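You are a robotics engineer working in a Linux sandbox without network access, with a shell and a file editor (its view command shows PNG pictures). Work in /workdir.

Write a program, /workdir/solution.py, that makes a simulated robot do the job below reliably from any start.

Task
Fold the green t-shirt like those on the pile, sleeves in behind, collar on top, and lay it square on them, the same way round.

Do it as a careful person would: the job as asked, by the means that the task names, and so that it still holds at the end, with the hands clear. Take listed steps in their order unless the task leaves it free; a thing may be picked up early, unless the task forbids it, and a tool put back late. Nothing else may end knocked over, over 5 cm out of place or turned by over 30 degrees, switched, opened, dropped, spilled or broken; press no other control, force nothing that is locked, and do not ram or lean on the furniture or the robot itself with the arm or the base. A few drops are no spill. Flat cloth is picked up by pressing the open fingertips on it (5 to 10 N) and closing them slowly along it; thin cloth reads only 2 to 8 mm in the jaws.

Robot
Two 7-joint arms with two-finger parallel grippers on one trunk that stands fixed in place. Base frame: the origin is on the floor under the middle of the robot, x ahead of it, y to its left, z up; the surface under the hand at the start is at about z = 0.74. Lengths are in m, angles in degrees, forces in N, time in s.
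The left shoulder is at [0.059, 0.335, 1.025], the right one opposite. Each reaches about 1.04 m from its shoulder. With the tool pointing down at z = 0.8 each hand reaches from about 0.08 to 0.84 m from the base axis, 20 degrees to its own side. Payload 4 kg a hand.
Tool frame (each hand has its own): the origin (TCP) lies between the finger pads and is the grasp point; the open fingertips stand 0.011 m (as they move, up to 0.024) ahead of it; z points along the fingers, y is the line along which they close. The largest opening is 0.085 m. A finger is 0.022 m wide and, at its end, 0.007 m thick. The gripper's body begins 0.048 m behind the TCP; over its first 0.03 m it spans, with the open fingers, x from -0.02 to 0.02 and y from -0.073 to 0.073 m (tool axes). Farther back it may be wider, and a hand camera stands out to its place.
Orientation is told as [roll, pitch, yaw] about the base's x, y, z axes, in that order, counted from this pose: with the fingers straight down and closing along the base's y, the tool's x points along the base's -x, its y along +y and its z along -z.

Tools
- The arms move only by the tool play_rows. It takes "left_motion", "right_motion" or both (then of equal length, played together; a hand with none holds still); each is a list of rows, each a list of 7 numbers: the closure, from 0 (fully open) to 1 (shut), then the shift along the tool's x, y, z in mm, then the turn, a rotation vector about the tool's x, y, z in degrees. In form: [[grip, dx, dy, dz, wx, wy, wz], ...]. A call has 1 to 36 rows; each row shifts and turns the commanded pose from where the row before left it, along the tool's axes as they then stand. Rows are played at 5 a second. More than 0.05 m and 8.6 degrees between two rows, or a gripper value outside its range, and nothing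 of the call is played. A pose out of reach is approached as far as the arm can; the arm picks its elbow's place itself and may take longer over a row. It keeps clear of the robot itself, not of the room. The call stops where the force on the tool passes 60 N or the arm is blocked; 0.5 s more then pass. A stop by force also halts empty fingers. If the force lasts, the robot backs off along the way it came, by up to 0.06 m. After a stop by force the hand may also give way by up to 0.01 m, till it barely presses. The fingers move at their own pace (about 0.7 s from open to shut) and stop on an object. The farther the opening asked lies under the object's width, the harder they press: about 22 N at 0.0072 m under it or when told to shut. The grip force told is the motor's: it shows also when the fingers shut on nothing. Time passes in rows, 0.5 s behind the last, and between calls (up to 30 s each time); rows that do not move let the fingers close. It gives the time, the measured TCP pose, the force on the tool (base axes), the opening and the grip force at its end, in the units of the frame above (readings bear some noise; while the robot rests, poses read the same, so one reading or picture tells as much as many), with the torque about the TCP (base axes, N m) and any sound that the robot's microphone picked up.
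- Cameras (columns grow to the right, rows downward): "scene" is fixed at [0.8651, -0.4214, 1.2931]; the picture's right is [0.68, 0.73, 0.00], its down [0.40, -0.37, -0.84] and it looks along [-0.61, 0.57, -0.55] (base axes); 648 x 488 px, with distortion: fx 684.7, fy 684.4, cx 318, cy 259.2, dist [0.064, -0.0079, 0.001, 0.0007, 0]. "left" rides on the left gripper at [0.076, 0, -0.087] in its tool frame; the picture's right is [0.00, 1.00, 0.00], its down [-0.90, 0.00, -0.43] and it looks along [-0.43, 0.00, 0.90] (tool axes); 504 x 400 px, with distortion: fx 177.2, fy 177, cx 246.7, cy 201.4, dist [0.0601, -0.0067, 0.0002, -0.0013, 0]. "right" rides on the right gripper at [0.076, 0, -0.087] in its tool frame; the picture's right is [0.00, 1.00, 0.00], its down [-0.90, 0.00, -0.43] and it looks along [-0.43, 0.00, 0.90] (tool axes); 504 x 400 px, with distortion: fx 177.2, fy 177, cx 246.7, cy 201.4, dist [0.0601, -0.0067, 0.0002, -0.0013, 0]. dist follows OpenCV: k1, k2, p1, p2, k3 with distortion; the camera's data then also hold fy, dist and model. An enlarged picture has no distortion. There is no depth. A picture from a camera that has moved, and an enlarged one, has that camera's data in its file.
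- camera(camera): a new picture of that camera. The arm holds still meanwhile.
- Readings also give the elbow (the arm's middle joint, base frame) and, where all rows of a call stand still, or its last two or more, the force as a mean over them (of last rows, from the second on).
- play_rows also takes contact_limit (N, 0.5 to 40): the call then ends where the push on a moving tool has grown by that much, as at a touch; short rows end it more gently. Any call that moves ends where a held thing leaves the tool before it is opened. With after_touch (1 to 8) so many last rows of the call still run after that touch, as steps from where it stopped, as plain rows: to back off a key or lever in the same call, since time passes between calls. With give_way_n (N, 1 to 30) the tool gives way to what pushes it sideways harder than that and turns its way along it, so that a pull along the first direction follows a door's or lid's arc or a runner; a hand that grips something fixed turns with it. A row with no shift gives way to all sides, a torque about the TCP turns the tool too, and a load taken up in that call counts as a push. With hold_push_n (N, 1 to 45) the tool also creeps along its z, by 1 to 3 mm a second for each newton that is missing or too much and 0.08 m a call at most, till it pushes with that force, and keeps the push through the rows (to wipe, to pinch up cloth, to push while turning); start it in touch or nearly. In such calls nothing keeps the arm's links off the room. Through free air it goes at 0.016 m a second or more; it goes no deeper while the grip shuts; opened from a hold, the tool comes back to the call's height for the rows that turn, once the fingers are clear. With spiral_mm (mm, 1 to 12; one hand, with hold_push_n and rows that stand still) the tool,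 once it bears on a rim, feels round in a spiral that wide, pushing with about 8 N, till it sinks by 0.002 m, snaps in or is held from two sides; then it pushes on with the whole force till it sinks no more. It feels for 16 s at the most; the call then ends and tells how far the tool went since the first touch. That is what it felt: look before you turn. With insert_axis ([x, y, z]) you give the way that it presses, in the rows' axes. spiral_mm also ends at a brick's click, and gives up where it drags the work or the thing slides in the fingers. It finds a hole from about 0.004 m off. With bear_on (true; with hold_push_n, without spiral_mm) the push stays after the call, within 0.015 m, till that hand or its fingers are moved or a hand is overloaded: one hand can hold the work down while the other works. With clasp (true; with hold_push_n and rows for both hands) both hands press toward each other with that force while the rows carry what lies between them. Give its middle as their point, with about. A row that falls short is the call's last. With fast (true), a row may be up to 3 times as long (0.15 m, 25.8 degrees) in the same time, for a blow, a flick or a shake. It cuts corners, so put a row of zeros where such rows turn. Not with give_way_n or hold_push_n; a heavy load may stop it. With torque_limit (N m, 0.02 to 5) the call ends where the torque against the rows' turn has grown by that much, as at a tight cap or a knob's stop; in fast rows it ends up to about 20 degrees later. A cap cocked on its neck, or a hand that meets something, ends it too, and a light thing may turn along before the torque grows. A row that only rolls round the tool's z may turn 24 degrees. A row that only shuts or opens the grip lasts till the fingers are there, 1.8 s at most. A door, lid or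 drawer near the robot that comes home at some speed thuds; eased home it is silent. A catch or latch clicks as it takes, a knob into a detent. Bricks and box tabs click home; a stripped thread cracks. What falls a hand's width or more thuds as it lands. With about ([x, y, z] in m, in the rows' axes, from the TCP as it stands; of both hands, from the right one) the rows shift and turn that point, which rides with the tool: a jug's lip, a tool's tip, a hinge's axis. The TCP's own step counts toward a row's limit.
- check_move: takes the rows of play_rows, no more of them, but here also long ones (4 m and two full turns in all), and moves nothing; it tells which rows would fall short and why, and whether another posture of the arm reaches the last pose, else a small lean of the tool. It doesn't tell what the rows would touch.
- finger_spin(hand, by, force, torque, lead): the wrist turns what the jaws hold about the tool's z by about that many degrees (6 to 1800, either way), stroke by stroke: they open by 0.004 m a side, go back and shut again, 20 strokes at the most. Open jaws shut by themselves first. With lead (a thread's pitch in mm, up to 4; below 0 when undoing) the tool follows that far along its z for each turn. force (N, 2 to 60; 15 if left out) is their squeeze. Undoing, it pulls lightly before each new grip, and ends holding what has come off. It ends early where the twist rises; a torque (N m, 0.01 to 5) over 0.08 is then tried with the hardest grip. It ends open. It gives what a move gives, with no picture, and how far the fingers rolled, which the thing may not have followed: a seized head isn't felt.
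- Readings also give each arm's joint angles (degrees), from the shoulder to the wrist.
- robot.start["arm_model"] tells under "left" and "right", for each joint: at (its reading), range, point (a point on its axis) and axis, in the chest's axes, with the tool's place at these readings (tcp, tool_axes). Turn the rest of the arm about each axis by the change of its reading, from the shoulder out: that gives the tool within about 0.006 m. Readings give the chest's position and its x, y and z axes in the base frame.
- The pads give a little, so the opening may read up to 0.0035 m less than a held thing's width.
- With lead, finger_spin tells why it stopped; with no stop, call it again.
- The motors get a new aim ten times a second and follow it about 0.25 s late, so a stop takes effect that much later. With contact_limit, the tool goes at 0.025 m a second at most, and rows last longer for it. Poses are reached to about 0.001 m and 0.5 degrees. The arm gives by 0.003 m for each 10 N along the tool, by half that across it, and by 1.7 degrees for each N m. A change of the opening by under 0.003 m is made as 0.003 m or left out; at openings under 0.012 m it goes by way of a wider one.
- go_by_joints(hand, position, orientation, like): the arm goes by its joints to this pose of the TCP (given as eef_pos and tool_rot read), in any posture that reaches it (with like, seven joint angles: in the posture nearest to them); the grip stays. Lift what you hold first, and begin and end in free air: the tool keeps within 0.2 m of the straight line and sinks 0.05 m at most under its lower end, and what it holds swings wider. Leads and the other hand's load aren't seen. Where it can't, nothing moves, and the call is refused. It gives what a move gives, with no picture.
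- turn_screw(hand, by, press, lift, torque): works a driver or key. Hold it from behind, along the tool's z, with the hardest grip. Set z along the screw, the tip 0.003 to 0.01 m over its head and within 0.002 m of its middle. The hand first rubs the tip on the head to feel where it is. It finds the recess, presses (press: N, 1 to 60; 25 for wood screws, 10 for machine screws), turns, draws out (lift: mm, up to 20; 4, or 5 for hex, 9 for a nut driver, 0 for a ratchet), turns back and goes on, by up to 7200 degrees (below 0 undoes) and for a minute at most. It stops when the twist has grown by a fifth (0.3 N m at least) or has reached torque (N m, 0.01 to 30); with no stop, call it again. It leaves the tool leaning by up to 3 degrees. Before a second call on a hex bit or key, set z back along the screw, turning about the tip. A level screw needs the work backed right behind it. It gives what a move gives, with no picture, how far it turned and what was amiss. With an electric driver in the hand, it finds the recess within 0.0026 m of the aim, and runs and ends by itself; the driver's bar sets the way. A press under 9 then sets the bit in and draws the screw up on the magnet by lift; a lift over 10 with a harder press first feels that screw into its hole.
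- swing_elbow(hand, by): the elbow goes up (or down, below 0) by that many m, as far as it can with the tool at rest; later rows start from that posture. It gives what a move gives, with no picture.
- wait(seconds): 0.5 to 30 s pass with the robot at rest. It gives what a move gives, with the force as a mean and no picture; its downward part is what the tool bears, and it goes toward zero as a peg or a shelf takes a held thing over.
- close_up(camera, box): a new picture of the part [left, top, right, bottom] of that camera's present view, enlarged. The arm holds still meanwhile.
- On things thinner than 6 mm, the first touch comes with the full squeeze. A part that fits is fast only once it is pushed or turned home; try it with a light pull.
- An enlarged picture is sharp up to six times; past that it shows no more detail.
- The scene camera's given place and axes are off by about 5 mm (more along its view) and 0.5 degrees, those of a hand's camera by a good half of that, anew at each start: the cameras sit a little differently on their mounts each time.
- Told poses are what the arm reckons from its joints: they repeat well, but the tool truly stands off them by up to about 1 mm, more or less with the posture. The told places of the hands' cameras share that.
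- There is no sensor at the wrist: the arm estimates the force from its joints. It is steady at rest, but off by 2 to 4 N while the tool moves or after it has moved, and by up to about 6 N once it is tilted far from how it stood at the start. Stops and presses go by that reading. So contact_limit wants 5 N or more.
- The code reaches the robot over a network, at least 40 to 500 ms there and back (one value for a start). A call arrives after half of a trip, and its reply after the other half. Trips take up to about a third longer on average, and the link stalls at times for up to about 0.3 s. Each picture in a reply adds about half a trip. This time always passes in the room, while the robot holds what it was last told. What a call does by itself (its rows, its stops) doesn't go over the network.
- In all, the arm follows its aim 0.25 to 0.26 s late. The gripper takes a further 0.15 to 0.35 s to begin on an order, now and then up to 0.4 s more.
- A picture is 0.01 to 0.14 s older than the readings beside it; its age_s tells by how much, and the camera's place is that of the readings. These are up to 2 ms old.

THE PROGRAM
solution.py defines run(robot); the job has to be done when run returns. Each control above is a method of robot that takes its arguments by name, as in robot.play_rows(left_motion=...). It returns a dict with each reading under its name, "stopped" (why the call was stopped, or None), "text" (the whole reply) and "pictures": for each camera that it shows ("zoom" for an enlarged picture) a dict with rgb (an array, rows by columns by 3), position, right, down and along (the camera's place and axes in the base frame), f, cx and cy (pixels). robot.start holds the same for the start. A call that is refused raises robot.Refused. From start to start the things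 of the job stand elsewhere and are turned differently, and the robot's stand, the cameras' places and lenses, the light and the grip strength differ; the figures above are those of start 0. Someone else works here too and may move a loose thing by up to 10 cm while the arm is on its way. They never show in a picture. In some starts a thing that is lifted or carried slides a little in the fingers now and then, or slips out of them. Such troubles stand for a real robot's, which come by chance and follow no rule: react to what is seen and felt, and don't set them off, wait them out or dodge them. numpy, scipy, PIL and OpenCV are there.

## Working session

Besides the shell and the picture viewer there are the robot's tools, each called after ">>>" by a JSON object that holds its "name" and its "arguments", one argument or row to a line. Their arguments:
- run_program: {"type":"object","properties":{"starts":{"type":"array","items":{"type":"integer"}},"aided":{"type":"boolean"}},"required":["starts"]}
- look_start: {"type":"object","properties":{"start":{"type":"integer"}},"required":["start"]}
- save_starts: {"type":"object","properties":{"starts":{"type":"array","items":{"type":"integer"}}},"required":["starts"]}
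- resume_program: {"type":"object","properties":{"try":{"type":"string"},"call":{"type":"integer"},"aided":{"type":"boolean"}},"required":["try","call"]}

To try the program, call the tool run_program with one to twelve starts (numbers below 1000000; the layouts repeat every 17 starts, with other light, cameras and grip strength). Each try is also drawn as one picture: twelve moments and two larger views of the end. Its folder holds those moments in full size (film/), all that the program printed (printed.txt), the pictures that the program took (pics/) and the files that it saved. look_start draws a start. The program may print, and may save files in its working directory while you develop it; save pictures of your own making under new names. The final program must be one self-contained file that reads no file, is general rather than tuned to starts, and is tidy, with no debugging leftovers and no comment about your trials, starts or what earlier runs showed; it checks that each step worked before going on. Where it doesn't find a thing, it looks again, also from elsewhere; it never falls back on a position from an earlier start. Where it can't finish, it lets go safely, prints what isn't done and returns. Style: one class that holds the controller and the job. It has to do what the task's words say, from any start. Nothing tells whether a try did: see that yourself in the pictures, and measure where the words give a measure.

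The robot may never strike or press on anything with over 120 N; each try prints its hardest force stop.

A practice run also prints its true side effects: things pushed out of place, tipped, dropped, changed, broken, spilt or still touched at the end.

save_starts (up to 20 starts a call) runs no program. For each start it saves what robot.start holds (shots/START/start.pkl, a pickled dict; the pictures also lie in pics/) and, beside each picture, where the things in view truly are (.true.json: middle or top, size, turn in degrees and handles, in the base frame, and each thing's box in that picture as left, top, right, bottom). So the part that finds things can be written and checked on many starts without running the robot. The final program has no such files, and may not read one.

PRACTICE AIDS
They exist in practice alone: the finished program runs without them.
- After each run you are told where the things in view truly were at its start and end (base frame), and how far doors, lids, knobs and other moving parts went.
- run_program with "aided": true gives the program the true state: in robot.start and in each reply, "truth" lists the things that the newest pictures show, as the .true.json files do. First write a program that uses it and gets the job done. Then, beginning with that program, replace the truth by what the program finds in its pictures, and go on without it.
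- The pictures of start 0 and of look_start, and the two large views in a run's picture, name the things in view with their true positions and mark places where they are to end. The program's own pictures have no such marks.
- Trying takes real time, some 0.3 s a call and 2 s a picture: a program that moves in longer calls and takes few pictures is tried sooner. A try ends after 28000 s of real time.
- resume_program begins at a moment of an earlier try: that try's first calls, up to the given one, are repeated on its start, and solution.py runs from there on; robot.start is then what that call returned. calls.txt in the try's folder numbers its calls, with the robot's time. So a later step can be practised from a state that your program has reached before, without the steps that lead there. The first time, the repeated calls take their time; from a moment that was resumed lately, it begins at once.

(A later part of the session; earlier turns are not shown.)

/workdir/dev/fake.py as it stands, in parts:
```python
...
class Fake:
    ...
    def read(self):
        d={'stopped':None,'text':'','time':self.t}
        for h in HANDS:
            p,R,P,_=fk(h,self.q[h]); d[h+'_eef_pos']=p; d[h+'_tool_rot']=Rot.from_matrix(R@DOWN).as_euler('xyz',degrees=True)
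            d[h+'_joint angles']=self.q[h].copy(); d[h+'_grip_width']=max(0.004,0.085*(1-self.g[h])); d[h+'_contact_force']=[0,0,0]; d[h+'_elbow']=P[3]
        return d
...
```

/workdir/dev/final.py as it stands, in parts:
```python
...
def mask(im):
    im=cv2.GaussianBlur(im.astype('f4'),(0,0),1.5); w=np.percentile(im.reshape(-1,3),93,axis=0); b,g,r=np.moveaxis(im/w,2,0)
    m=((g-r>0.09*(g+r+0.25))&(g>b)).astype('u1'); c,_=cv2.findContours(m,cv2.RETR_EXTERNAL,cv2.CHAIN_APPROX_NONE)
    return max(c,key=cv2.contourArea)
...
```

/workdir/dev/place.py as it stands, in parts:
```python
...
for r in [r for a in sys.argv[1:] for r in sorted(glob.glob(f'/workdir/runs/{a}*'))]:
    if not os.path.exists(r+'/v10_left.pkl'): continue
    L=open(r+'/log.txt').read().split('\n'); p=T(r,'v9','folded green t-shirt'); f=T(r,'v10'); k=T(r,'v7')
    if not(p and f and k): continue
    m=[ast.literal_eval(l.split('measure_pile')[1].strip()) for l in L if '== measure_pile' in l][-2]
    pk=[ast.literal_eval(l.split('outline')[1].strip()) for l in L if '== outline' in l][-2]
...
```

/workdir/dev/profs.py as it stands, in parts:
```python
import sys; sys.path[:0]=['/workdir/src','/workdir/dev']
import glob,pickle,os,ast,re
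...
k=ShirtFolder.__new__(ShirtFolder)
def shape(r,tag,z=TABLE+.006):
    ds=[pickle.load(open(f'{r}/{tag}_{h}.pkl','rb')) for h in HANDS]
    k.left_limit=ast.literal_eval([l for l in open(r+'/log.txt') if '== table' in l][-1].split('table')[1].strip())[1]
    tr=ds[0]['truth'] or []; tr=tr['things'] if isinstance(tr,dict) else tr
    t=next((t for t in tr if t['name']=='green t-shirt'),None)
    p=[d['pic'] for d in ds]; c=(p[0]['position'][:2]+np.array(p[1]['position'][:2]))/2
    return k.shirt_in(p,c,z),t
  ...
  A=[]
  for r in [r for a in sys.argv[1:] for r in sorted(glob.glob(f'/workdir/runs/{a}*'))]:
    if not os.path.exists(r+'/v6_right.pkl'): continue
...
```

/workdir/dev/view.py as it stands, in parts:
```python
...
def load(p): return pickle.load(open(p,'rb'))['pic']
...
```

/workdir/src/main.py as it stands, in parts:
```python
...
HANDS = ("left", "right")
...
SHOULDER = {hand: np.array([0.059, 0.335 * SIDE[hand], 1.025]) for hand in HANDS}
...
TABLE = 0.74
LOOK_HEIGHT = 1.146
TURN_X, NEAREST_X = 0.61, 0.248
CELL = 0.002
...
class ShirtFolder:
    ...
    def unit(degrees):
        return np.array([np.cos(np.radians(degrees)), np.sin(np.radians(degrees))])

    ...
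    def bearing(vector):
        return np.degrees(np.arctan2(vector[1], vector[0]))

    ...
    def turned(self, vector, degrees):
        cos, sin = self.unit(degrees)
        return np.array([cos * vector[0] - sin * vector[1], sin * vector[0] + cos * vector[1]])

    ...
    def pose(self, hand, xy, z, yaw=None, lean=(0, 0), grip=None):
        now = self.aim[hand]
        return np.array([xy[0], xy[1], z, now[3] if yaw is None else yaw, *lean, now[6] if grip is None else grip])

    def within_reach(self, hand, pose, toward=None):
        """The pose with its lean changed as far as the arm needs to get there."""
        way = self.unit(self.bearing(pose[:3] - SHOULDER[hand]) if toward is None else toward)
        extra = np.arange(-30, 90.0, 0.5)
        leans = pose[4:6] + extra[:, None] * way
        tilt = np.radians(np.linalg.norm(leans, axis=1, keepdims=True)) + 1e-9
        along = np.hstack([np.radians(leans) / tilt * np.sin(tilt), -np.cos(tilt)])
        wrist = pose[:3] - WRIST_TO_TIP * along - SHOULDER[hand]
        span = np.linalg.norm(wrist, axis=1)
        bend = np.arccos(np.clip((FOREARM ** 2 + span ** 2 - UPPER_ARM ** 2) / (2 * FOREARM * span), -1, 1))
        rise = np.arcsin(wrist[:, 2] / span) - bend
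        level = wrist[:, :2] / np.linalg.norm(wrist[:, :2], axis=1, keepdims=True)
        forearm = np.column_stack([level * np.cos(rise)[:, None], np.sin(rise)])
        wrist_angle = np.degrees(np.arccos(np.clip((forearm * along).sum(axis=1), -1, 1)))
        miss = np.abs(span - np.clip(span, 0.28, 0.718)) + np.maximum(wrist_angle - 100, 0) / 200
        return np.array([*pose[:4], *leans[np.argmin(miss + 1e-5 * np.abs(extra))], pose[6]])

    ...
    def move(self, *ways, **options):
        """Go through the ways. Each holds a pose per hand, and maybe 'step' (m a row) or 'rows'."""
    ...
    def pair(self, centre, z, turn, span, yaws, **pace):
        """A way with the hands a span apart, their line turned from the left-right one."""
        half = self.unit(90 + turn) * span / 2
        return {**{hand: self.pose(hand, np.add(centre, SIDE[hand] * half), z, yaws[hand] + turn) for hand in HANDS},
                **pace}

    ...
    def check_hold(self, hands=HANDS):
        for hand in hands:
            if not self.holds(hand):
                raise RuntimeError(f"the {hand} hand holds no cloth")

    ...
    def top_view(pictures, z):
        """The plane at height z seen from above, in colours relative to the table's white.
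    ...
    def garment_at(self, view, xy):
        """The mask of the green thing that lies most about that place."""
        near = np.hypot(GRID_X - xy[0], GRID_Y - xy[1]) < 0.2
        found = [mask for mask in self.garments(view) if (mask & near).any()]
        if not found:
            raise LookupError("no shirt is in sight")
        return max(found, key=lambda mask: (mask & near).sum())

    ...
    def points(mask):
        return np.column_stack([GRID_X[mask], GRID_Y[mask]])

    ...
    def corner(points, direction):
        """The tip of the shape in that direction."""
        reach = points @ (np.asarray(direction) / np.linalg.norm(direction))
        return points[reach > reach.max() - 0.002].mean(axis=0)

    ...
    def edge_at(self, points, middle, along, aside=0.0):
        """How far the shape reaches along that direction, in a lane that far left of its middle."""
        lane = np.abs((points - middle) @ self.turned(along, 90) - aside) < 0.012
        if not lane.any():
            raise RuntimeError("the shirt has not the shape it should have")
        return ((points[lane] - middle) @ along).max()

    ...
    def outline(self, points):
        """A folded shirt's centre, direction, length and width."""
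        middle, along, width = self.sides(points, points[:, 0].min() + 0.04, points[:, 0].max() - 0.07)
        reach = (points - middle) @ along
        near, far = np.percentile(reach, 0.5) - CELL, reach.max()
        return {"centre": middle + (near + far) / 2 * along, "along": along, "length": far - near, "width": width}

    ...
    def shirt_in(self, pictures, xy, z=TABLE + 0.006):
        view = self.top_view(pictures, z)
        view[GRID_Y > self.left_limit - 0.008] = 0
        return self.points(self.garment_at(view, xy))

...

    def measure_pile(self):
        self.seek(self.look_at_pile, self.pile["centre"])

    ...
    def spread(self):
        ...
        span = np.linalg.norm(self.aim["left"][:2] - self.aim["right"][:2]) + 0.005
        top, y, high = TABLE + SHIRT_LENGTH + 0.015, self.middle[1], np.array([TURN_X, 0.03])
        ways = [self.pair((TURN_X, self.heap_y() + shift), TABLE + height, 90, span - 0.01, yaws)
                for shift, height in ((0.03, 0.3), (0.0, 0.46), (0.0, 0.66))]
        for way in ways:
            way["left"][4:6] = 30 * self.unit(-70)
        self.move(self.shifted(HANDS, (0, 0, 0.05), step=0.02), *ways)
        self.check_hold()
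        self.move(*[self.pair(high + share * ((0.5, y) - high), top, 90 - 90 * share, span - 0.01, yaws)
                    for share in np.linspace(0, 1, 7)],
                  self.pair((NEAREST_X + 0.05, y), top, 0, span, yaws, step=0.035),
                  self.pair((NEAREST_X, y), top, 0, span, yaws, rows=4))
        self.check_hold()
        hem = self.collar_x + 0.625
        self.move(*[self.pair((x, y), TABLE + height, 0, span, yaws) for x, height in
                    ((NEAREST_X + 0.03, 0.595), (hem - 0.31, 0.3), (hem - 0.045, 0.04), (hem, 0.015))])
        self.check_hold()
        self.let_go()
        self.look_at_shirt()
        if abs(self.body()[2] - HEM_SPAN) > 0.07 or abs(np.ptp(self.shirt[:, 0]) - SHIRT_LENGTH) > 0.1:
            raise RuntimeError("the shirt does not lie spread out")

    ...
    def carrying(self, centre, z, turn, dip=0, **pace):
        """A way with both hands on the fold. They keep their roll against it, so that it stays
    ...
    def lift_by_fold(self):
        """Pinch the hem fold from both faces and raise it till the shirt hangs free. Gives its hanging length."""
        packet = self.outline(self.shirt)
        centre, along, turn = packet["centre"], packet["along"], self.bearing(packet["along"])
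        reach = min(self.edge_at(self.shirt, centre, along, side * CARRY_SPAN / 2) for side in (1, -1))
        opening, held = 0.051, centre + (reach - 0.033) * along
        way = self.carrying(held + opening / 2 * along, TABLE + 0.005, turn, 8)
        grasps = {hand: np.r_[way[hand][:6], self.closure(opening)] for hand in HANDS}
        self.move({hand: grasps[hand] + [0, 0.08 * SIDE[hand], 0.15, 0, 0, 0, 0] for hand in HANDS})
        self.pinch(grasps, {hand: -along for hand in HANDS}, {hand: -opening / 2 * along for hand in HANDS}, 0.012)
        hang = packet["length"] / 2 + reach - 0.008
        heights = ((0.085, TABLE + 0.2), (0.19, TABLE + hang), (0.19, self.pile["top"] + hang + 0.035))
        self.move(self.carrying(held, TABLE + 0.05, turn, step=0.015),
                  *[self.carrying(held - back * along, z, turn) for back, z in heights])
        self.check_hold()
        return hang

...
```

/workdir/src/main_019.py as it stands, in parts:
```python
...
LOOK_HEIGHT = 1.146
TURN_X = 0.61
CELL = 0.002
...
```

View /workdir/pics/z.png

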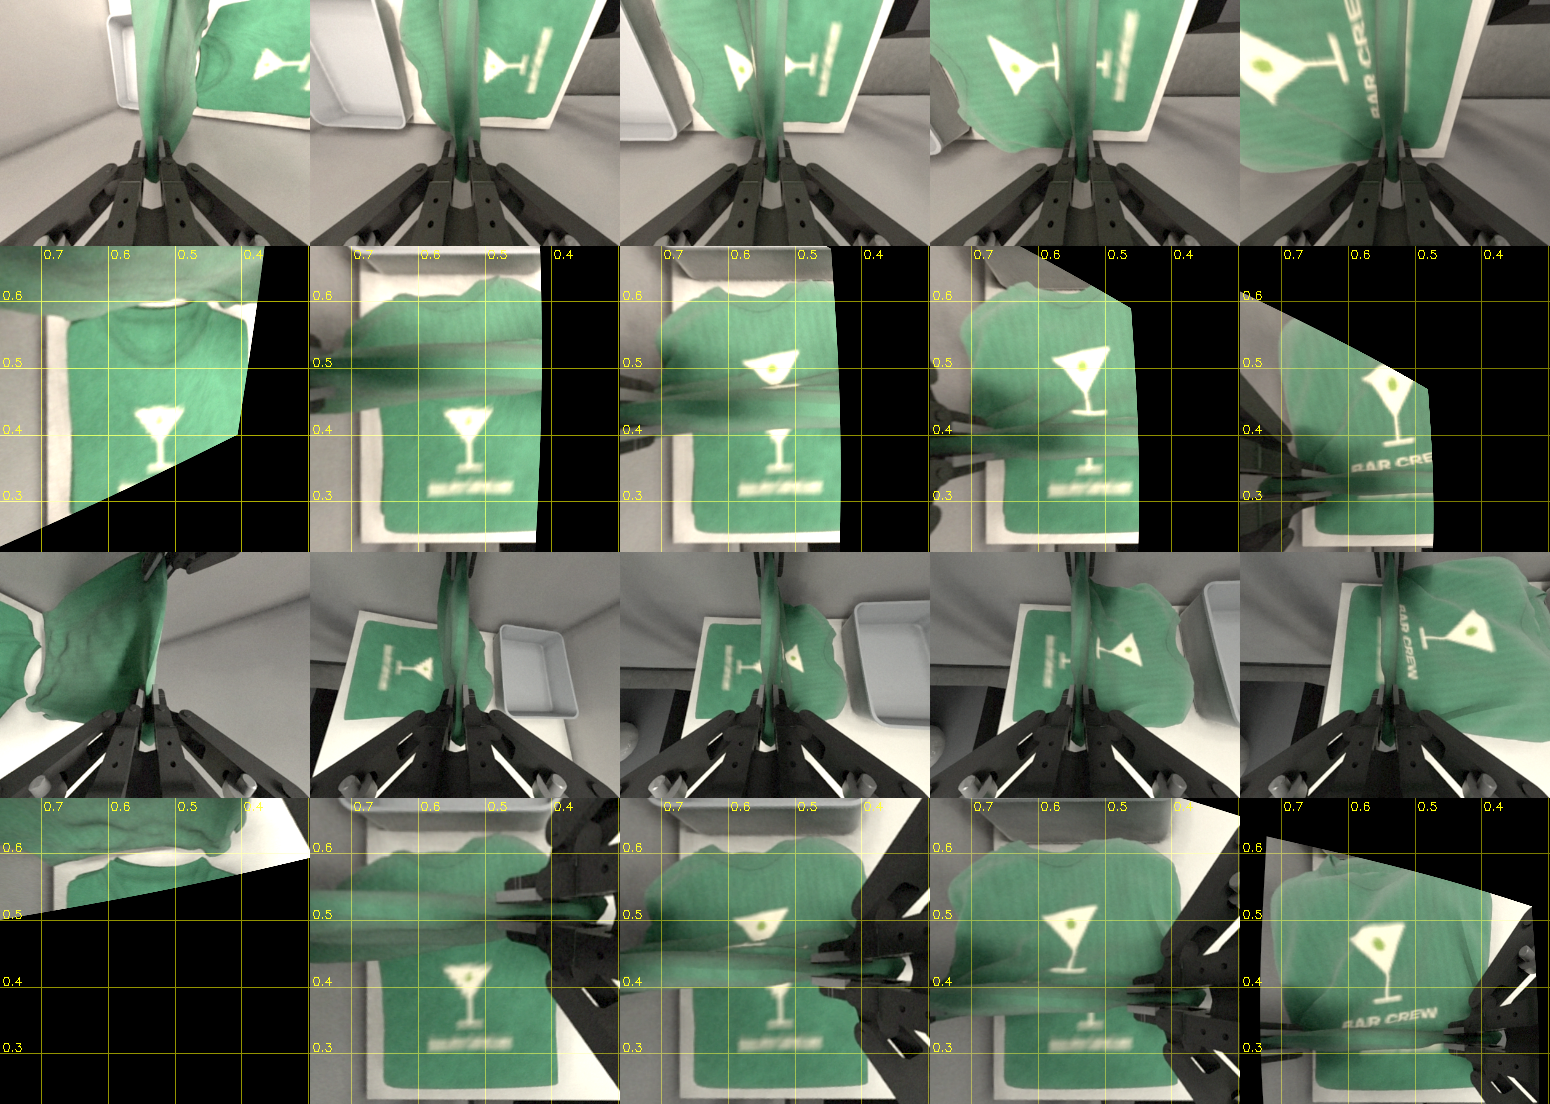

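```bash
cd /workdir && cat > dev/skew.py <<'E'
import sys; sys.path[:0]=['/workdir/src','/workdir/dev']
from profs import *
def lin(p,m,al,lanes):
    e=[k.edge_at(p,m,al,a) for a in lanes]; s,o=np.polyfit(lanes,e,1); return -np.degrees(np.arctan(s)),o
A=[]
for r in [r for a in sys.argv[1:] for r in sorted(glob.glob(f'/workdir/runs/{a}*'))]:
    if not os.path.exists(r+'/v10_left.pkl'): continue
    L=open(r+'/log.txt').read().split('\n')
    pile=[ast.literal_eval(l.split('measure_pile')[1].strip()) for l in L if '== measure_pile' in l][-2]
    pc,pa=np.array(pile['centre']),np.array(pile['along'])
    p,_=shape(r,'v7',TABLE+.015); o=k.outline(p); m,al=o['centre'],o['along']
    fold,far=lin(p,m,al,np.linspace(-.1,.1,11))
    ac=k.turned(al,90); u=(p-m)@al; v=(p-m)@ac
    mid=lambda x:(v[abs(u-x)<.01].max()+v[abs(u-x)<.01].min())/2
    tips=[k.corner(p[(v*s>0.03)&(v*s<.11)],-al) for s in (1,-1)]; tm=(np.mean(tips,0)-m); ta=k.bearing(tips[0]-tips[1])-90-k.bearing(al)
    pic=pickle.load(open(r+'/v10_left.pkl','rb'))['pic']; view=k.top_view([pic],pile['top']+.025); mask=k.garment_at(view,pc)
    inside = cv2.erode(mask.astype(np.uint8), np.ones((15, 15), np.uint8)) > 0
    light = k.points(inside & (view[..., 0] > 0.2 + np.median(view[mask, 0])))
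    q=np.column_stack([(light-pc)@pa,(light-pc)@k.turned(pa,90)]); u0=q[:,0].max()
    bowl=q[q[:,0]>u0-.05]; text=q[q[:,0]<u0-.092]
    tang=-np.degrees(np.arctan(np.polyfit(text[:,1],text[:,0],1)[0])); tc=(text[:,1].max()+text[:,1].min())/2
    f=k.points(k.garment_at(k.top_view([pic],pile['top']+.012),pc)); nang,near=lin(f,pc,-pa,np.linspace(-.1,.1,11))
    fu=(f-pc)@pa; fv=(f-pc)@k.turned(pa,90); sh=(fu>.05)&(fu<.13)
    row=[pc[0]*1000,pc[1]*1000,k.bearing(al)*10,fold*10,ta*10,mid(.12)*1000,mid(-.1)*1000,tm@ac*1000,o['length']*1000, tang*10,nang*10,bowl[:,1].mean()*1000,tc*1000,bowl[:,0].mean()*1000,fv[sh].max()*1000,fv[sh].min()*1000,fu.max()*1000,fu.min()*1000,np.ptp(fu)*1000]; A.append(row)
    F='pile%4d%4d | al%+4d fold%+4d tips%+4d mid%+3d%+3d neck%+4d len%4d | text%+4d near%+4d bowl%+4d txt%+4d bx%3d sh%4d%5d far%4d near%5d len%4d'
    print('%-8s'%r.split('/')[-1].replace('start',''),F%tuple(row))
A=np.array(A); print('mean    ',F%tuple(A.mean(0))); print('sd      ',F%tuple(A.std(0))); np.save('/tmp/skew.npy',A)
E
python3 dev/skew.py 028 037
```

```text
028_100  pile 416 333 | al  -7 fold -16 tips -46 mid +1 +0 neck  +2 len 334 | text +42 near +28 bowl  +3 txt  +0 bx-13 sh 147 -144 far 177 near -205 len 382
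028_101  pile 415 536 | al  +2 fold -23 tips -54 mid -6 -4 neck  +0 len 334 | text +22 near +50 bowl +10 txt  +7 bx  7 sh 141 -142 far 192 near -188 len 381
028_102  pile 521 425 | al -34 fold -23 tips -33 mid -3 +0 neck +10 len 328 | text +23 near +17 bowl  +0 txt  -1 bx-14 sh 146 -140 far 170 near -185 len 356
028_104  pile 407 327 | al -31 fold +28 tips +14 mid +0 +0 neck  +4 len 329 | text -31 near  -1 bowl  -4 txt  -3 bx 11 sh 137 -145 far 194 near -189 len 384
028_105  pile 473 427 | al -47 fold +18 tips -26 mid -1 +0 neck  +7 len 325 | text -31 near  -6 bowl  -3 txt  +1 bx -5 sh 144 -159 far 178 near -178 len 356
028_93   pile 415 484 | al -39 fold -28 tips -27 mid -2 +2 neck +14 len 343 | text +49 near +31 bowl +12 txt  +4 bx  9 sh 155 -140 far 198 near -188 len 386
028_94   pile 477 330 | al -28 fold +22 tips +14 mid -3 -5 neck  +6 len 328 | text -15 near  -2 bowl  -7 txt  -8 bx  7 sh 138 -151 far 180 near -174 len 355
028_95   pile 424 527 | al -37 fold -14 tips -38 mid +0 +0 neck -11 len 329 | text -41 near  +9 bowl -10 txt  -3 bx  9 sh 144 -155 far 190 near -181 len 371
028_96   pile 522 425 | al -34 fold +31 tips +35 mid +3 +0 neck  +0 len 332 | text -20 near  -4 bowl  +0 txt  +3 bx -3 sh 135 -141 far 178 near -181 len 359
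028_97   pile 525 525 | al -46 fold +28 tips +32 mid +0 +0 neck  +4 len 326 | text  -4 near -12 bowl  -1 txt  +3 bx-13 sh 142 -152 far 170 near -180 len 350
028_98   pile 429 475 | al -46 fold -14 tips -12 mid -1 +1 neck +25 len 332 | text +51 near  +8 bowl +41 txt +35 bx  4 sh 135 -133 far 190 near -177 len 368
028_99   pile 426 535 | al -40 fold -48 tips-101 mid -3 +4 neck  -3 len 344 | text +34 near +29 bowl  +8 txt  +4 bx  3 sh 155 -144 far 188 near -191 len 380
037_106  pile 459 477 | al  -9 fold +30 tips +19 mid +0 +0 neck  -9 len 332 | text +16 near  -8 bowl -14 txt -17 bx -7 sh 134 -142 far 171 near -192 len 364
037_107  pile 424 379 | al  +8 fold -48 tips -64 mid -3 +0 neck  -2 len 334 | text  -4 near +22 bowl  -2 txt  -5 bx  1 sh 147 -136 far 181 near -184 len 365
037_108  pile 420 429 | al  -6 fold -24 tips -54 mid +0 +1 neck +12 len 333 | text  +6 near +20 bowl  -3 txt  -5 bx -5 sh 140 -144 far 174 near -196 len 370
037_109  pile 521 327 | al -24 fold  +8 tips -21 mid -3 +1 neck  -2 len 318 | text  +0 near  -1 bowl  -5 txt  -2 bx -9 sh 150 -150 far 169 near -176 len 346
037_110  pile 416 485 | al -37 fold +21 tips -44 mid +0 -1 neck -17 len 326 | text -54 near  +3 bowl  +2 txt  +8 bx -4 sh 140 -144 far 178 near -185 len 363
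037_111  pile 478 334 | al -30 fold +12 tips  -9 mid +0 +0 neck  -2 len 325 | text  +4 near  +5 bowl +10 txt +10 bx -5 sh 152 -140 far 183 near -176 len 360
037_112  pile 424 528 | al -48 fold -47 tips -52 mid -2 +2 neck  -3 len 343 | text +61 near +42 bowl  +4 txt  +3 bx  4 sh 143 -143 far 191 near -194 len 385
037_113  pile 518 421 | al -52 fold +37 tips +37 mid +1 +0 neck -10 len 324 | text -39 near -32 bowl -12 txt  -5 bx -4 sh 133 -160 far 179 near -187 len 367
037_114  pile 521 531 | al -10 fold -11 tips -17 mid +0 +0 neck  +3 len 326 | text -12 near -10 bowl  -5 txt  +0 bx -7 sh 142 -154 far 171 near -182 len 354
037_115  pile 420 473 | al -60 fold +34 tips -12 mid +1 +3 neck -22 len 324 | text -35 near  -7 bowl -15 txt -10 bx -8 sh 134 -156 far 172 near -191 len 364
037_116  pile 423 527 | al -25 fold -48 tips-115 mid -4 +3 neck -16 len 332 | text +45 near +68 bowl  +9 txt  -1 bx -9 sh 159 -144 far 178 near -201 len 379
037_117  pile 420 331 | al  +7 fold -23 tips -47 mid +2 +2 neck -11 len 326 | text +45 near  +2 bowl  +2 txt  -5 bx  4 sh 152 -145 far 187 near -185 len 373
mean     pile 453 441 | al -28 fold  -4 tips -26 mid -1 +0 neck  -1 len 330 | text  +4 near +10 bowl  +0 txt  +0 bx -2 sh 143 -146 far 181 near -186 len 367
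sd       pile  43  76 | al +19 fold +29 tips +38 mid +2 +2 neck +10 len   6 | text +33 near +22 bowl +11 txt  +9 bx  7 sh   7    7 far   8 near    7 len  11
```

```bash
cd /workdir && python3 - <<'E'
import numpy as np
A=np.load('/tmp/skew.npy'); A=A[A[:,11]<30]
n='px py al fold tips mid1 mid2 neck len text near bowl txt bx shl shr far nearx flen'.split(); D=dict(zip(n,A.T)); D['sh']=(D['shl']+D['shr'])/2; D['afold']=abs(D['fold'])
def reg(y,xs):
    X=np.column_stack([D[x]-(D[x].mean() if x in('px','py','len') else 0) for x in xs]+[np.ones(len(A))]); c=np.linalg.lstsq(X,D[y],rcond=None)[0]
    print(y,dict(zip(xs+['1'],c.round(2).tolist())),'sd %.1f -> %.1f'%(D[y].std(),(D[y]-X@c).std()))
for y in ('text','near','bowl','sh'):
    reg(y,['fold']); reg(y,['fold','tips']); reg(y,['fold','neck']);reg(y,['fold','px','py'])
for y in ('far','nearx','flen','bx'): reg(y,['len']); reg(y,['len','afold']); reg(y,['len','px']);reg(y,['len','px','py'])
E
```

```text
text {'fold': -0.79, '1': -0.11} sd 33.1 -> 23.4
text {'fold': -1.18, 'tips': 0.34, '1': 7.58} sd 33.1 -> 22.3
text {'fold': -0.77, 'neck': 0.44, '1': 0.88} sd 33.1 -> 23.0
text {'fold': -0.86, 'px': 0.06, 'py': -0.05, '1': -0.37} sd 33.1 -> 23.0
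near {'fold': -0.63, '1': 8.4} sd 22.9 -> 13.1
near {'fold': -0.36, 'tips': -0.24, '1': 3.06} sd 22.9 -> 12.2
near {'fold': -0.64, 'neck': -0.15, '1': 8.07} sd 22.9 -> 13.0
near {'fold': -0.52, 'px': -0.14, 'py': 0.03, '1': 8.8} sd 22.9 -> 11.7
bowl {'fold': -0.16, '1': -1.48} sd 7.9 -> 6.4
bowl {'fold': -0.12, 'tips': -0.03, '1': -2.16} sd 7.9 -> 6.4
bowl {'fold': -0.15, 'neck': 0.14, '1': -1.15} sd 7.9 -> 6.3
bowl {'fold': -0.16, 'px': -0.01, 'py': -0.0, '1': -1.48} sd 7.9 -> 6.4
sh {'fold': -0.14, '1': -1.82} sd 5.7 -> 3.9
sh {'fold': -0.13, 'tips': -0.01, '1': -2.07} sd 5.7 -> 3.9
sh {'fold': -0.14, 'neck': 0.04, '1': -1.73} sd 5.7 -> 3.9
sh {'fold': -0.15, 'px': 0.0, 'py': -0.02, '1': -1.87} sd 5.7 -> 3.6
far {'len': 0.75, '1': 180.98} sd 8.4 -> 6.9
far {'len': 0.88, 'afold': -0.12, '1': 184.39} sd 8.4 -> 6.7
far {'len': 0.47, 'px': -0.08, '1': 180.98} sd 8.4 -> 6.1
far {'len': 0.56, 'px': -0.08, 'py': -0.01, '1': 180.98} sd 8.4 -> 6.0
nearx {'len': -0.61, '1': -186.93} sd 7.7 -> 6.6
nearx {'len': -0.44, 'afold': -0.16, '1': -182.51} sd 7.7 -> 6.4
nearx {'len': -0.36, 'px': 0.07, '1': -186.93} sd 7.7 -> 6.0
nearx {'len': -0.31, 'px': 0.08, 'py': -0.01, '1': -186.93} sd 7.7 -> 6.0
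flen {'len': 1.36, '1': 367.91} sd 11.8 -> 8.0
flen {'len': 1.32, 'afold': 0.04, '1': 366.9} sd 11.8 -> 8.0
flen {'len': 0.83, 'px': -0.15, '1': 367.91} sd 11.8 -> 5.5
flen {'len': 0.87, 'px': -0.15, 'py': -0.01, '1': 367.91} sd 11.8 -> 5.5
bx {'len': 0.53, '1': -2.34} sd 7.9 -> 7.2
bx {'len': 0.63, 'afold': -0.09, '1': 0.26} sd 7.9 -> 7.1
bx {'len': 0.28, 'px': -0.07, '1': -2.34} sd 7.9 -> 6.6
bx {'len': 0.37, 'px': -0.07, 'py': -0.02, '1': -2.34} sd 7.9 -> 6.5
```

```bash
cd /workdir && cp src/main.py src/main_037.py && cat dev/kdry.py && python3 - <<'E'
s=open('/workdir/src/main.py').read()
old=s[s.index("        rise = np.arcsin(wrist[:, 2] / span) - bend\n"):s.index("        forearm = np.column_stack([level")]
new='''        ahead = np.sign(wrist[:, :2] @ (pose[:2] - SHOULDER[hand][:2])) * np.linalg.norm(wrist[:, :2], axis=1)
        level, rise = wrist[:, :2] / ahead[:, None], np.arctan2(wrist[:, 2], ahead) - bend
'''
s=s.replace(old,new)
s=s.replace("TURN_X, NEAREST_X = 0.61, 0.248","TURN_X = 0.61")
s=s.replace('''        self.move(*[self.pair(high + share * ((0.5, y) - high), top, 90 - 90 * share, span - 0.01, yaws)
                    for share in np.linspace(0, 1, 7)],
                  self.pair((NEAREST_X + 0.05, y), top, 0, span, yaws, step=0.035),
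                  self.pair((NEAREST_X, y), top, 0, span, yaws, rows=4))
        self.check_hold()
        hem = self.collar_x + 0.625
''','''        near, hem = self.collar_x - 0.065, self.collar_x + 0.625
        self.move(*[self.pair(high + share * ((0.5, y) - high), top, 90 - 90 * share, span - 0.01, yaws)
                    for share in np.linspace(0, 1, 7)],
                  self.pair((near + 0.05, y), top, 0, span, yaws, step=0.035),
                  self.pair((near, y), top, 0, span, yaws, rows=4))
        self.check_hold()
''')
s=s.replace("((NEAREST_X + 0.03, 0.595),","((near + 0.03, 0.595),")
open('/workdir/src/main.py','w').write(s)
E
python3 dev/kdry.py far 7 12 2 16 10 14 2>&1 | tail -20
```

```text
import sys; sys.path[:0]=['/workdir/src','/workdir/dev']
import json, glob
import main; from main import *
from fake import Fake
class K(ShirtFolder):
    next=None
    def picture(self,hand): return None
    def shirt_in(self,*a): return self.next
    def look_at_pile(self,xy): self.picture_over(xy-(0,.12)); self.picture_over(xy)
    def move(self,*w,**o):
        try: super().move(*w)
        except RuntimeError as e: self.robot.stat[self.robot.stage]['err']=9
        if VERBOSE: print(self.robot.stage,*[(np.round(self.measured(h)[:3],3).tolist(),np.round(self.state[h+'_joint angles']).astype(int).tolist()) for h in HANDS])
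def rect(x0,x1,y0,y1): return ShirtFolder.points((GRID_X>x0)&(GRID_X<x1)&(GRID_Y>y0)&(GRID_Y<y1))
def one(s):
    th={}
    for f in glob.glob(f'/workdir/shots/{s}/pics/*.true.json'):
        for t in json.load(open(f))['things']: th[t['name']]=t
    gx,gy=th['small martini glass']['centre'][:2]; edge=gx-0.362; yp=gy+0.821
    B,A=[np.array(c[:2]) for c in th['green t-shirt']['own_corners'][:2]]
    r=Fake(s); k=K(r)
    k.survey((0.52,0)); k.picture_over(np.array(th['green t-shirt']['centre'][:2])+(0,0.3))
    k.right_limit,k.left_limit=yp-0.785,yp-0.135; k.collar_x=c=max(edge,0.265); m=yp-0.475; k.middle=np.array([max(edge+0.26,0.53),m]); k.wall=edge+.731
    k.pile={"centre":np.array([edge+0.218,yp]),"along":np.array([1.,0]),"length":.353,"width":.275,"top":.779}
    r.stage='quarter'; k.shirt=k.next=np.array([A+(0.01,0),B+(0.02,0)]); k.quarter_turn(); k.measure_pile(); x,y=k.middle[0],k.heap_y()+.12
    body=rect(c+.02,c+.635,m-.237,m+.237); sh=np.vstack([body,rect(c+.12,c+.22,m-.3,m+.3)])
    r.stage='spread'; k.shirt=rect(x-.23,x+.23,y-.1,y+.125); k.next=sh; k.spread()
    r.stage='smooth'; k.shirt=np.vstack([rect(c+.12,c+.635,m-.237,m+.237),rect(c+.02,c+.2,m-.15,m+.15),rect(c+.17,c+.22,m-.28,m+.28)]); k.smooth_sleeves()
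    for h in HANDS:
        r.stage='side '+h; k.fold_flap(h,SUB(h),np.array([c+.45,m]),np.array([1.,0])); k.look_at_shirt()
    r.stage='hem'; k.shirt=rect(c+.015,c+.64,m-.14,m+.14); k.next=rect(c+.02,c+.37,m-.137,m+.137); k.fold_hem()
    r.stage='stack'; k.stack(); k.measure_pile()
    for st in r.stat.values(): st['wall']=yp+0.175-st.pop('ymax'); st['board']=st.pop('ymin')-(yp-0.9)
    if TRACE:
        for t in [t for t in r.trace if t[0]==TRACE][::4]: print(*t[1:])
    return r.stat,r.t
SUB=lambda h:HANDS
if 'far' in sys.argv: sys.argv.remove('far'); SUB=lambda h:[h]
if 'near' in sys.argv: sys.argv.remove('near'); SUB=lambda h:[HANDS[h=='left']]
TRACE=None
if sys.argv[-1][0]=='@': TRACE=sys.argv.pop()[1:].replace('_',' ')
VERBOSE=False
if __name__=='__main__':
    starts=[int(a) for a in sys.argv[1:]] or [7,12,2,16,0,9,6]
    from multiprocessing import Pool
    res=Pool(2).map(one,starts)
    for stage in ([TRACE] if TRACE else res[0][0]):
        out=[]
        for key,f in (('err',max),('clear',min),('cam',min),('q4',max),('q6lo',min),('q6hi',max),('q7',max),('q3',max),('wall',min),('low',min)):
            v,s=f((r[0][stage][key],s) for r,s in zip(res,starts)); out.append('%s %s(%d)'%(key,('%.0f' if key[0]=='q' else '%.3f')%v,s))
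        print('%-10s'%stage,*out)
    print('time',[round(r[1]) for r in res])
start      err 0.000(16) clear 0.330(16) cam 0.243(7) q4 90(14) q6lo 74(2) q6hi 102(7) q7 156(12) q3 76(14) wall 0.166(7) low 0.371(2)
quarter    err 0.000(7) clear 0.187(10) cam 0.200(7) q4 119(2) q6lo 12(2) q6hi 103(7) q7 113(7) q3 48(7) wall 0.166(7) low 0.092(7)
spread     err 0.000(12) clear 0.187(7) cam 0.252(16) q4 128(10) q6lo 19(16) q6hi 105(16) q7 159(14) q3 36(10) wall 0.081(2) low 0.117(16)
smooth     err 0.000(14) clear 0.408(10) cam 0.253(10) q4 128(16) q6lo 20(16) q6hi 100(10) q7 134(2) q3 31(10) wall 0.166(2) low 0.120(7)
side left  err 0.000(16) clear 0.293(10) cam 0.226(10) q4 112(7) q6lo 15(14) q6hi 117(16) q7 90(7) q3 98(16) wall 0.166(2) low 0.138(16)
side right err 0.000(2) clear 0.282(2) cam 0.229(2) q4 109(12) q6lo 9(2) q6hi 117(2) q7 90(7) q3 97(2) wall 0.166(2) low 0.143(10)
hem        err 0.000(16) clear 0.291(12) cam 0.144(12) q4 120(16) q6lo 13(2) q6hi 100(7) q7 127(2) q3 46(12) wall 0.157(7) low 0.144(7)
stack      err 0.000(2) clear 0.175(10) cam 0.105(10) q4 138(2) q6lo -8(2) q6hi 101(12) q7 141(16) q3 89(12) wall 0.061(2) low 0.127(10)
time [194, 200, 196, 199, 197, 195]
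```

```bash
cd /workdir && cat > /tmp/s2.py <<'E'
import sys; sys.path[:0]=['/workdir/src','/workdir/dev']
from profs import *
def lin(p,m,al,lanes):
    e=[k.edge_at(p,m,al,a) for a in lanes]; s,o=np.polyfit(lanes,e,1); return -np.degrees(np.arctan(s)),o
A=np.load('/tmp/skew.npy'); B=[]
for r in [r for a in ('028','037') for r in sorted(glob.glob(f'/workdir/runs/{a}*'))]:
    p,_=shape(r,'v7',TABLE+.015); o=k.outline(p); m,al=o['centre'],o['along']; row=[]
    for h in HANDS:
        q=k.shirt_in([pickle.load(open(f'{r}/v7_{h}.pkl','rb'))['pic']],m,TABLE+.015)
        row+=lin(q,m,al,np.linspace(-.1,.1,11))
    B.append(row)
B=np.array(B); print(np.column_stack([A[:,3]/10,B[:,0],B[:,2],(B[:,1]-B[:,3])*1000,A[:,9]/10,A[:,10]/10]).round(1))
for name,x in (('both',A[:,3]/10),('L',B[:,0]),('R',B[:,2]),('mean',(B[:,0]+B[:,2])/2)):
    for yn,y in (('text',A[:,9]/10),('near',A[:,10]/10),('sh',(A[:,14]+A[:,15])/2)):
        c=np.polyfit(x,y,1); print(name,yn,c.round(2),(y-np.polyval(c,x)).std().round(2))
E
python3 /tmp/s2.py
```

```text
Traceback (most recent call last):
  File "/tmp/s2.py", line 10, in <module>
    row+=lin(q,m,al,np.linspace(-.1,.1,11))
         ~~~^^^^^^^^^^^^^^^^^^^^^^^^^^^^^^^
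  File "/tmp/s2.py", line 4, in lin
    e=[k.edge_at(p,m,al,a) for a in lanes]; s,o=np.polyfit(lanes,e,1); return -np.degrees(np.arctan(s)),o
       ~~~~~~~~~^^^^^^^^^^
  File "/workdir/src/main.py", line 365, in edge_at
    raise RuntimeError("the shirt has not the shape it should have")
RuntimeError: the shirt has not the shape it should have
```

```bash
cd /workdir && sed -i 's/row+=lin(q,m,al,np.linspace(-.1,.1,11))/row+=lin(q,m,al,SIDE[h]*np.linspace(-.05,.11,11))/' /tmp/s2.py && python3 /tmp/s2.py
```

```text
Traceback (most recent call last):
  File "/tmp/s2.py", line 10, in <module>
    row+=lin(q,m,al,SIDE[h]*np.linspace(-.05,.11,11))
         ~~~^^^^^^^^^^^^^^^^^^^^^^^^^^^^^^^^^^^^^^^^^
  File "/tmp/s2.py", line 4, in lin
    e=[k.edge_at(p,m,al,a) for a in lanes]; s,o=np.polyfit(lanes,e,1); return -np.degrees(np.arctan(s)),o
       ~~~~~~~~~^^^^^^^^^^
  File "/workdir/src/main.py", line 365, in edge_at
    raise RuntimeError("the shirt has not the shape it should have")
RuntimeError: the shirt has not the shape it should have
```

```bash
cd /workdir && sed -i 's/np.linspace(-.05,.11,11)/np.linspace(-.0,.11,11)/' /tmp/s2.py && python3 /tmp/s2.py
```

```text
[[-1.7 -0.1 -3.4  0.   4.3  2.9]
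 [-2.4  1.2 -4.4  1.7  2.3  5.1]
 [-2.3  2.1 -6.   0.7  2.4  1.8]
 [ 2.9  3.1  0.8 -2.4 -3.2 -0.2]
 [ 1.9  4.9 -2.6 -2.3 -3.1 -0.7]
 [-2.8  3.7 -6.2  3.7  4.9  3.1]
 [ 2.2  4.1 -3.3 -4.9 -1.6 -0.2]
 [-1.4  0.8 -4.4 -0.9 -4.2  1. ]
 [ 3.2  4.8  0.3 -1.5 -2.1 -0.5]
 [ 2.8  3.7 -3.9 -7.3 -0.4 -1.3]
 [-1.5  1.1 -2.5  2.2  5.1  0.8]
 [-4.9  2.5 -7.6  7.5  3.4  2.9]
 [ 3.1  3.4  1.5 -1.5  1.7 -0.8]
 [-4.8 -1.4 -3.4  6.8 -0.4  2.3]
 [-2.4  1.7 -3.2  5.1  0.7  2.1]
 [ 0.8  2.5 -0.6  0.6  0.  -0.2]
 [ 2.1  3.2  0.7 -0.5 -5.5  0.4]
 [ 1.3  4.5  1.7  4.4  0.4  0.5]
 [-4.7  2.2 -5.2  8.7  6.2  4.2]
 [ 3.8  4.4  2.5 -0.9 -4.  -3.2]
 [-1.1  3.5 -3.2  3.9 -1.3 -1.1]
 [ 3.4  4.3 -1.4 -4.8 -3.5 -0.8]
 [-4.9 -1.6 -3.8  7.4  4.6  6.9]
 [-2.3  0.2 -3.9  1.   4.6  0.2]]
both text [-0.81  0.15] 2.42
both near [-0.63  0.8 ] 1.29
both sh [-1.39 -1.79] 3.84
L text [-0.88  2.63] 2.96
L near [-0.8   3.02] 1.69
L sh [-1.69  2.9 ] 4.65
R text [-0.71 -1.35] 2.81
R near [-0.51 -0.26] 1.79
R sh [-0.95 -3.66] 5.0
mean text [-1.11  0.41] 2.65
mean near [-0.88  1.  ] 1.51
mean sh [-1.72 -1.33] 4.55
```

```bash
cd /workdir && python3 - <<'E'
s=open('/workdir/src/main.py').read()
old=s[s.index('        centre, along, turn = packet["centre"], packet["along"], self.bearing(packet["along"])\n'):s.index("        way = self.carrying(held + opening / 2 * along")]
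new='''        centre, along, lanes = packet["centre"], packet["along"], np.linspace(-0.1, 0.1, 11)
        slope, reach = np.polyfit(lanes, [self.edge_at(self.shirt, centre, along, aside) for aside in lanes], 1)
        opening, held = 0.051, centre + (reach - 0.036) * along
        turn = self.bearing(along) - 0.7 * np.degrees(slope)
        along = self.unit(turn)
'''
s=s.replace(old,new).replace('hang = packet["length"] / 2 + reach - 0.008','hang = packet["length"] / 2 + reach - 0.011')
open('/workdir/src/main.py','w').write(s)
E
python3 dev/kdry.py far 7 12 2>&1 | tail -3; cat src/main.py dev/log.py > solution.py; python3 -c "print([(n,n%17) for n in range(118,140)])"
```

```text
hem        err 0.000(12) clear 0.291(12) cam 0.144(12) q4 113(12) q6lo 20(7) q6hi 100(7) q7 121(7) q3 46(12) wall 0.157(7) low 0.144(7)
stack      err 0.000(7) clear 0.266(12) cam 0.105(7) q4 133(7) q6lo -1(12) q6hi 101(12) q7 123(12) q3 74(12) wall 0.086(7) low 0.127(12)
time [194, 200]
[(118, 16), (119, 0), (120, 1), (121, 2), (122, 3), (123, 4), (124, 5), (125, 6), (126, 7), (127, 8), (128, 9), (129, 10), (130, 11), (131, 12), (132, 13), (133, 14), (134, 15), (135, 16), (136, 0), (137, 1), (138, 2), (139, 3)]
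```

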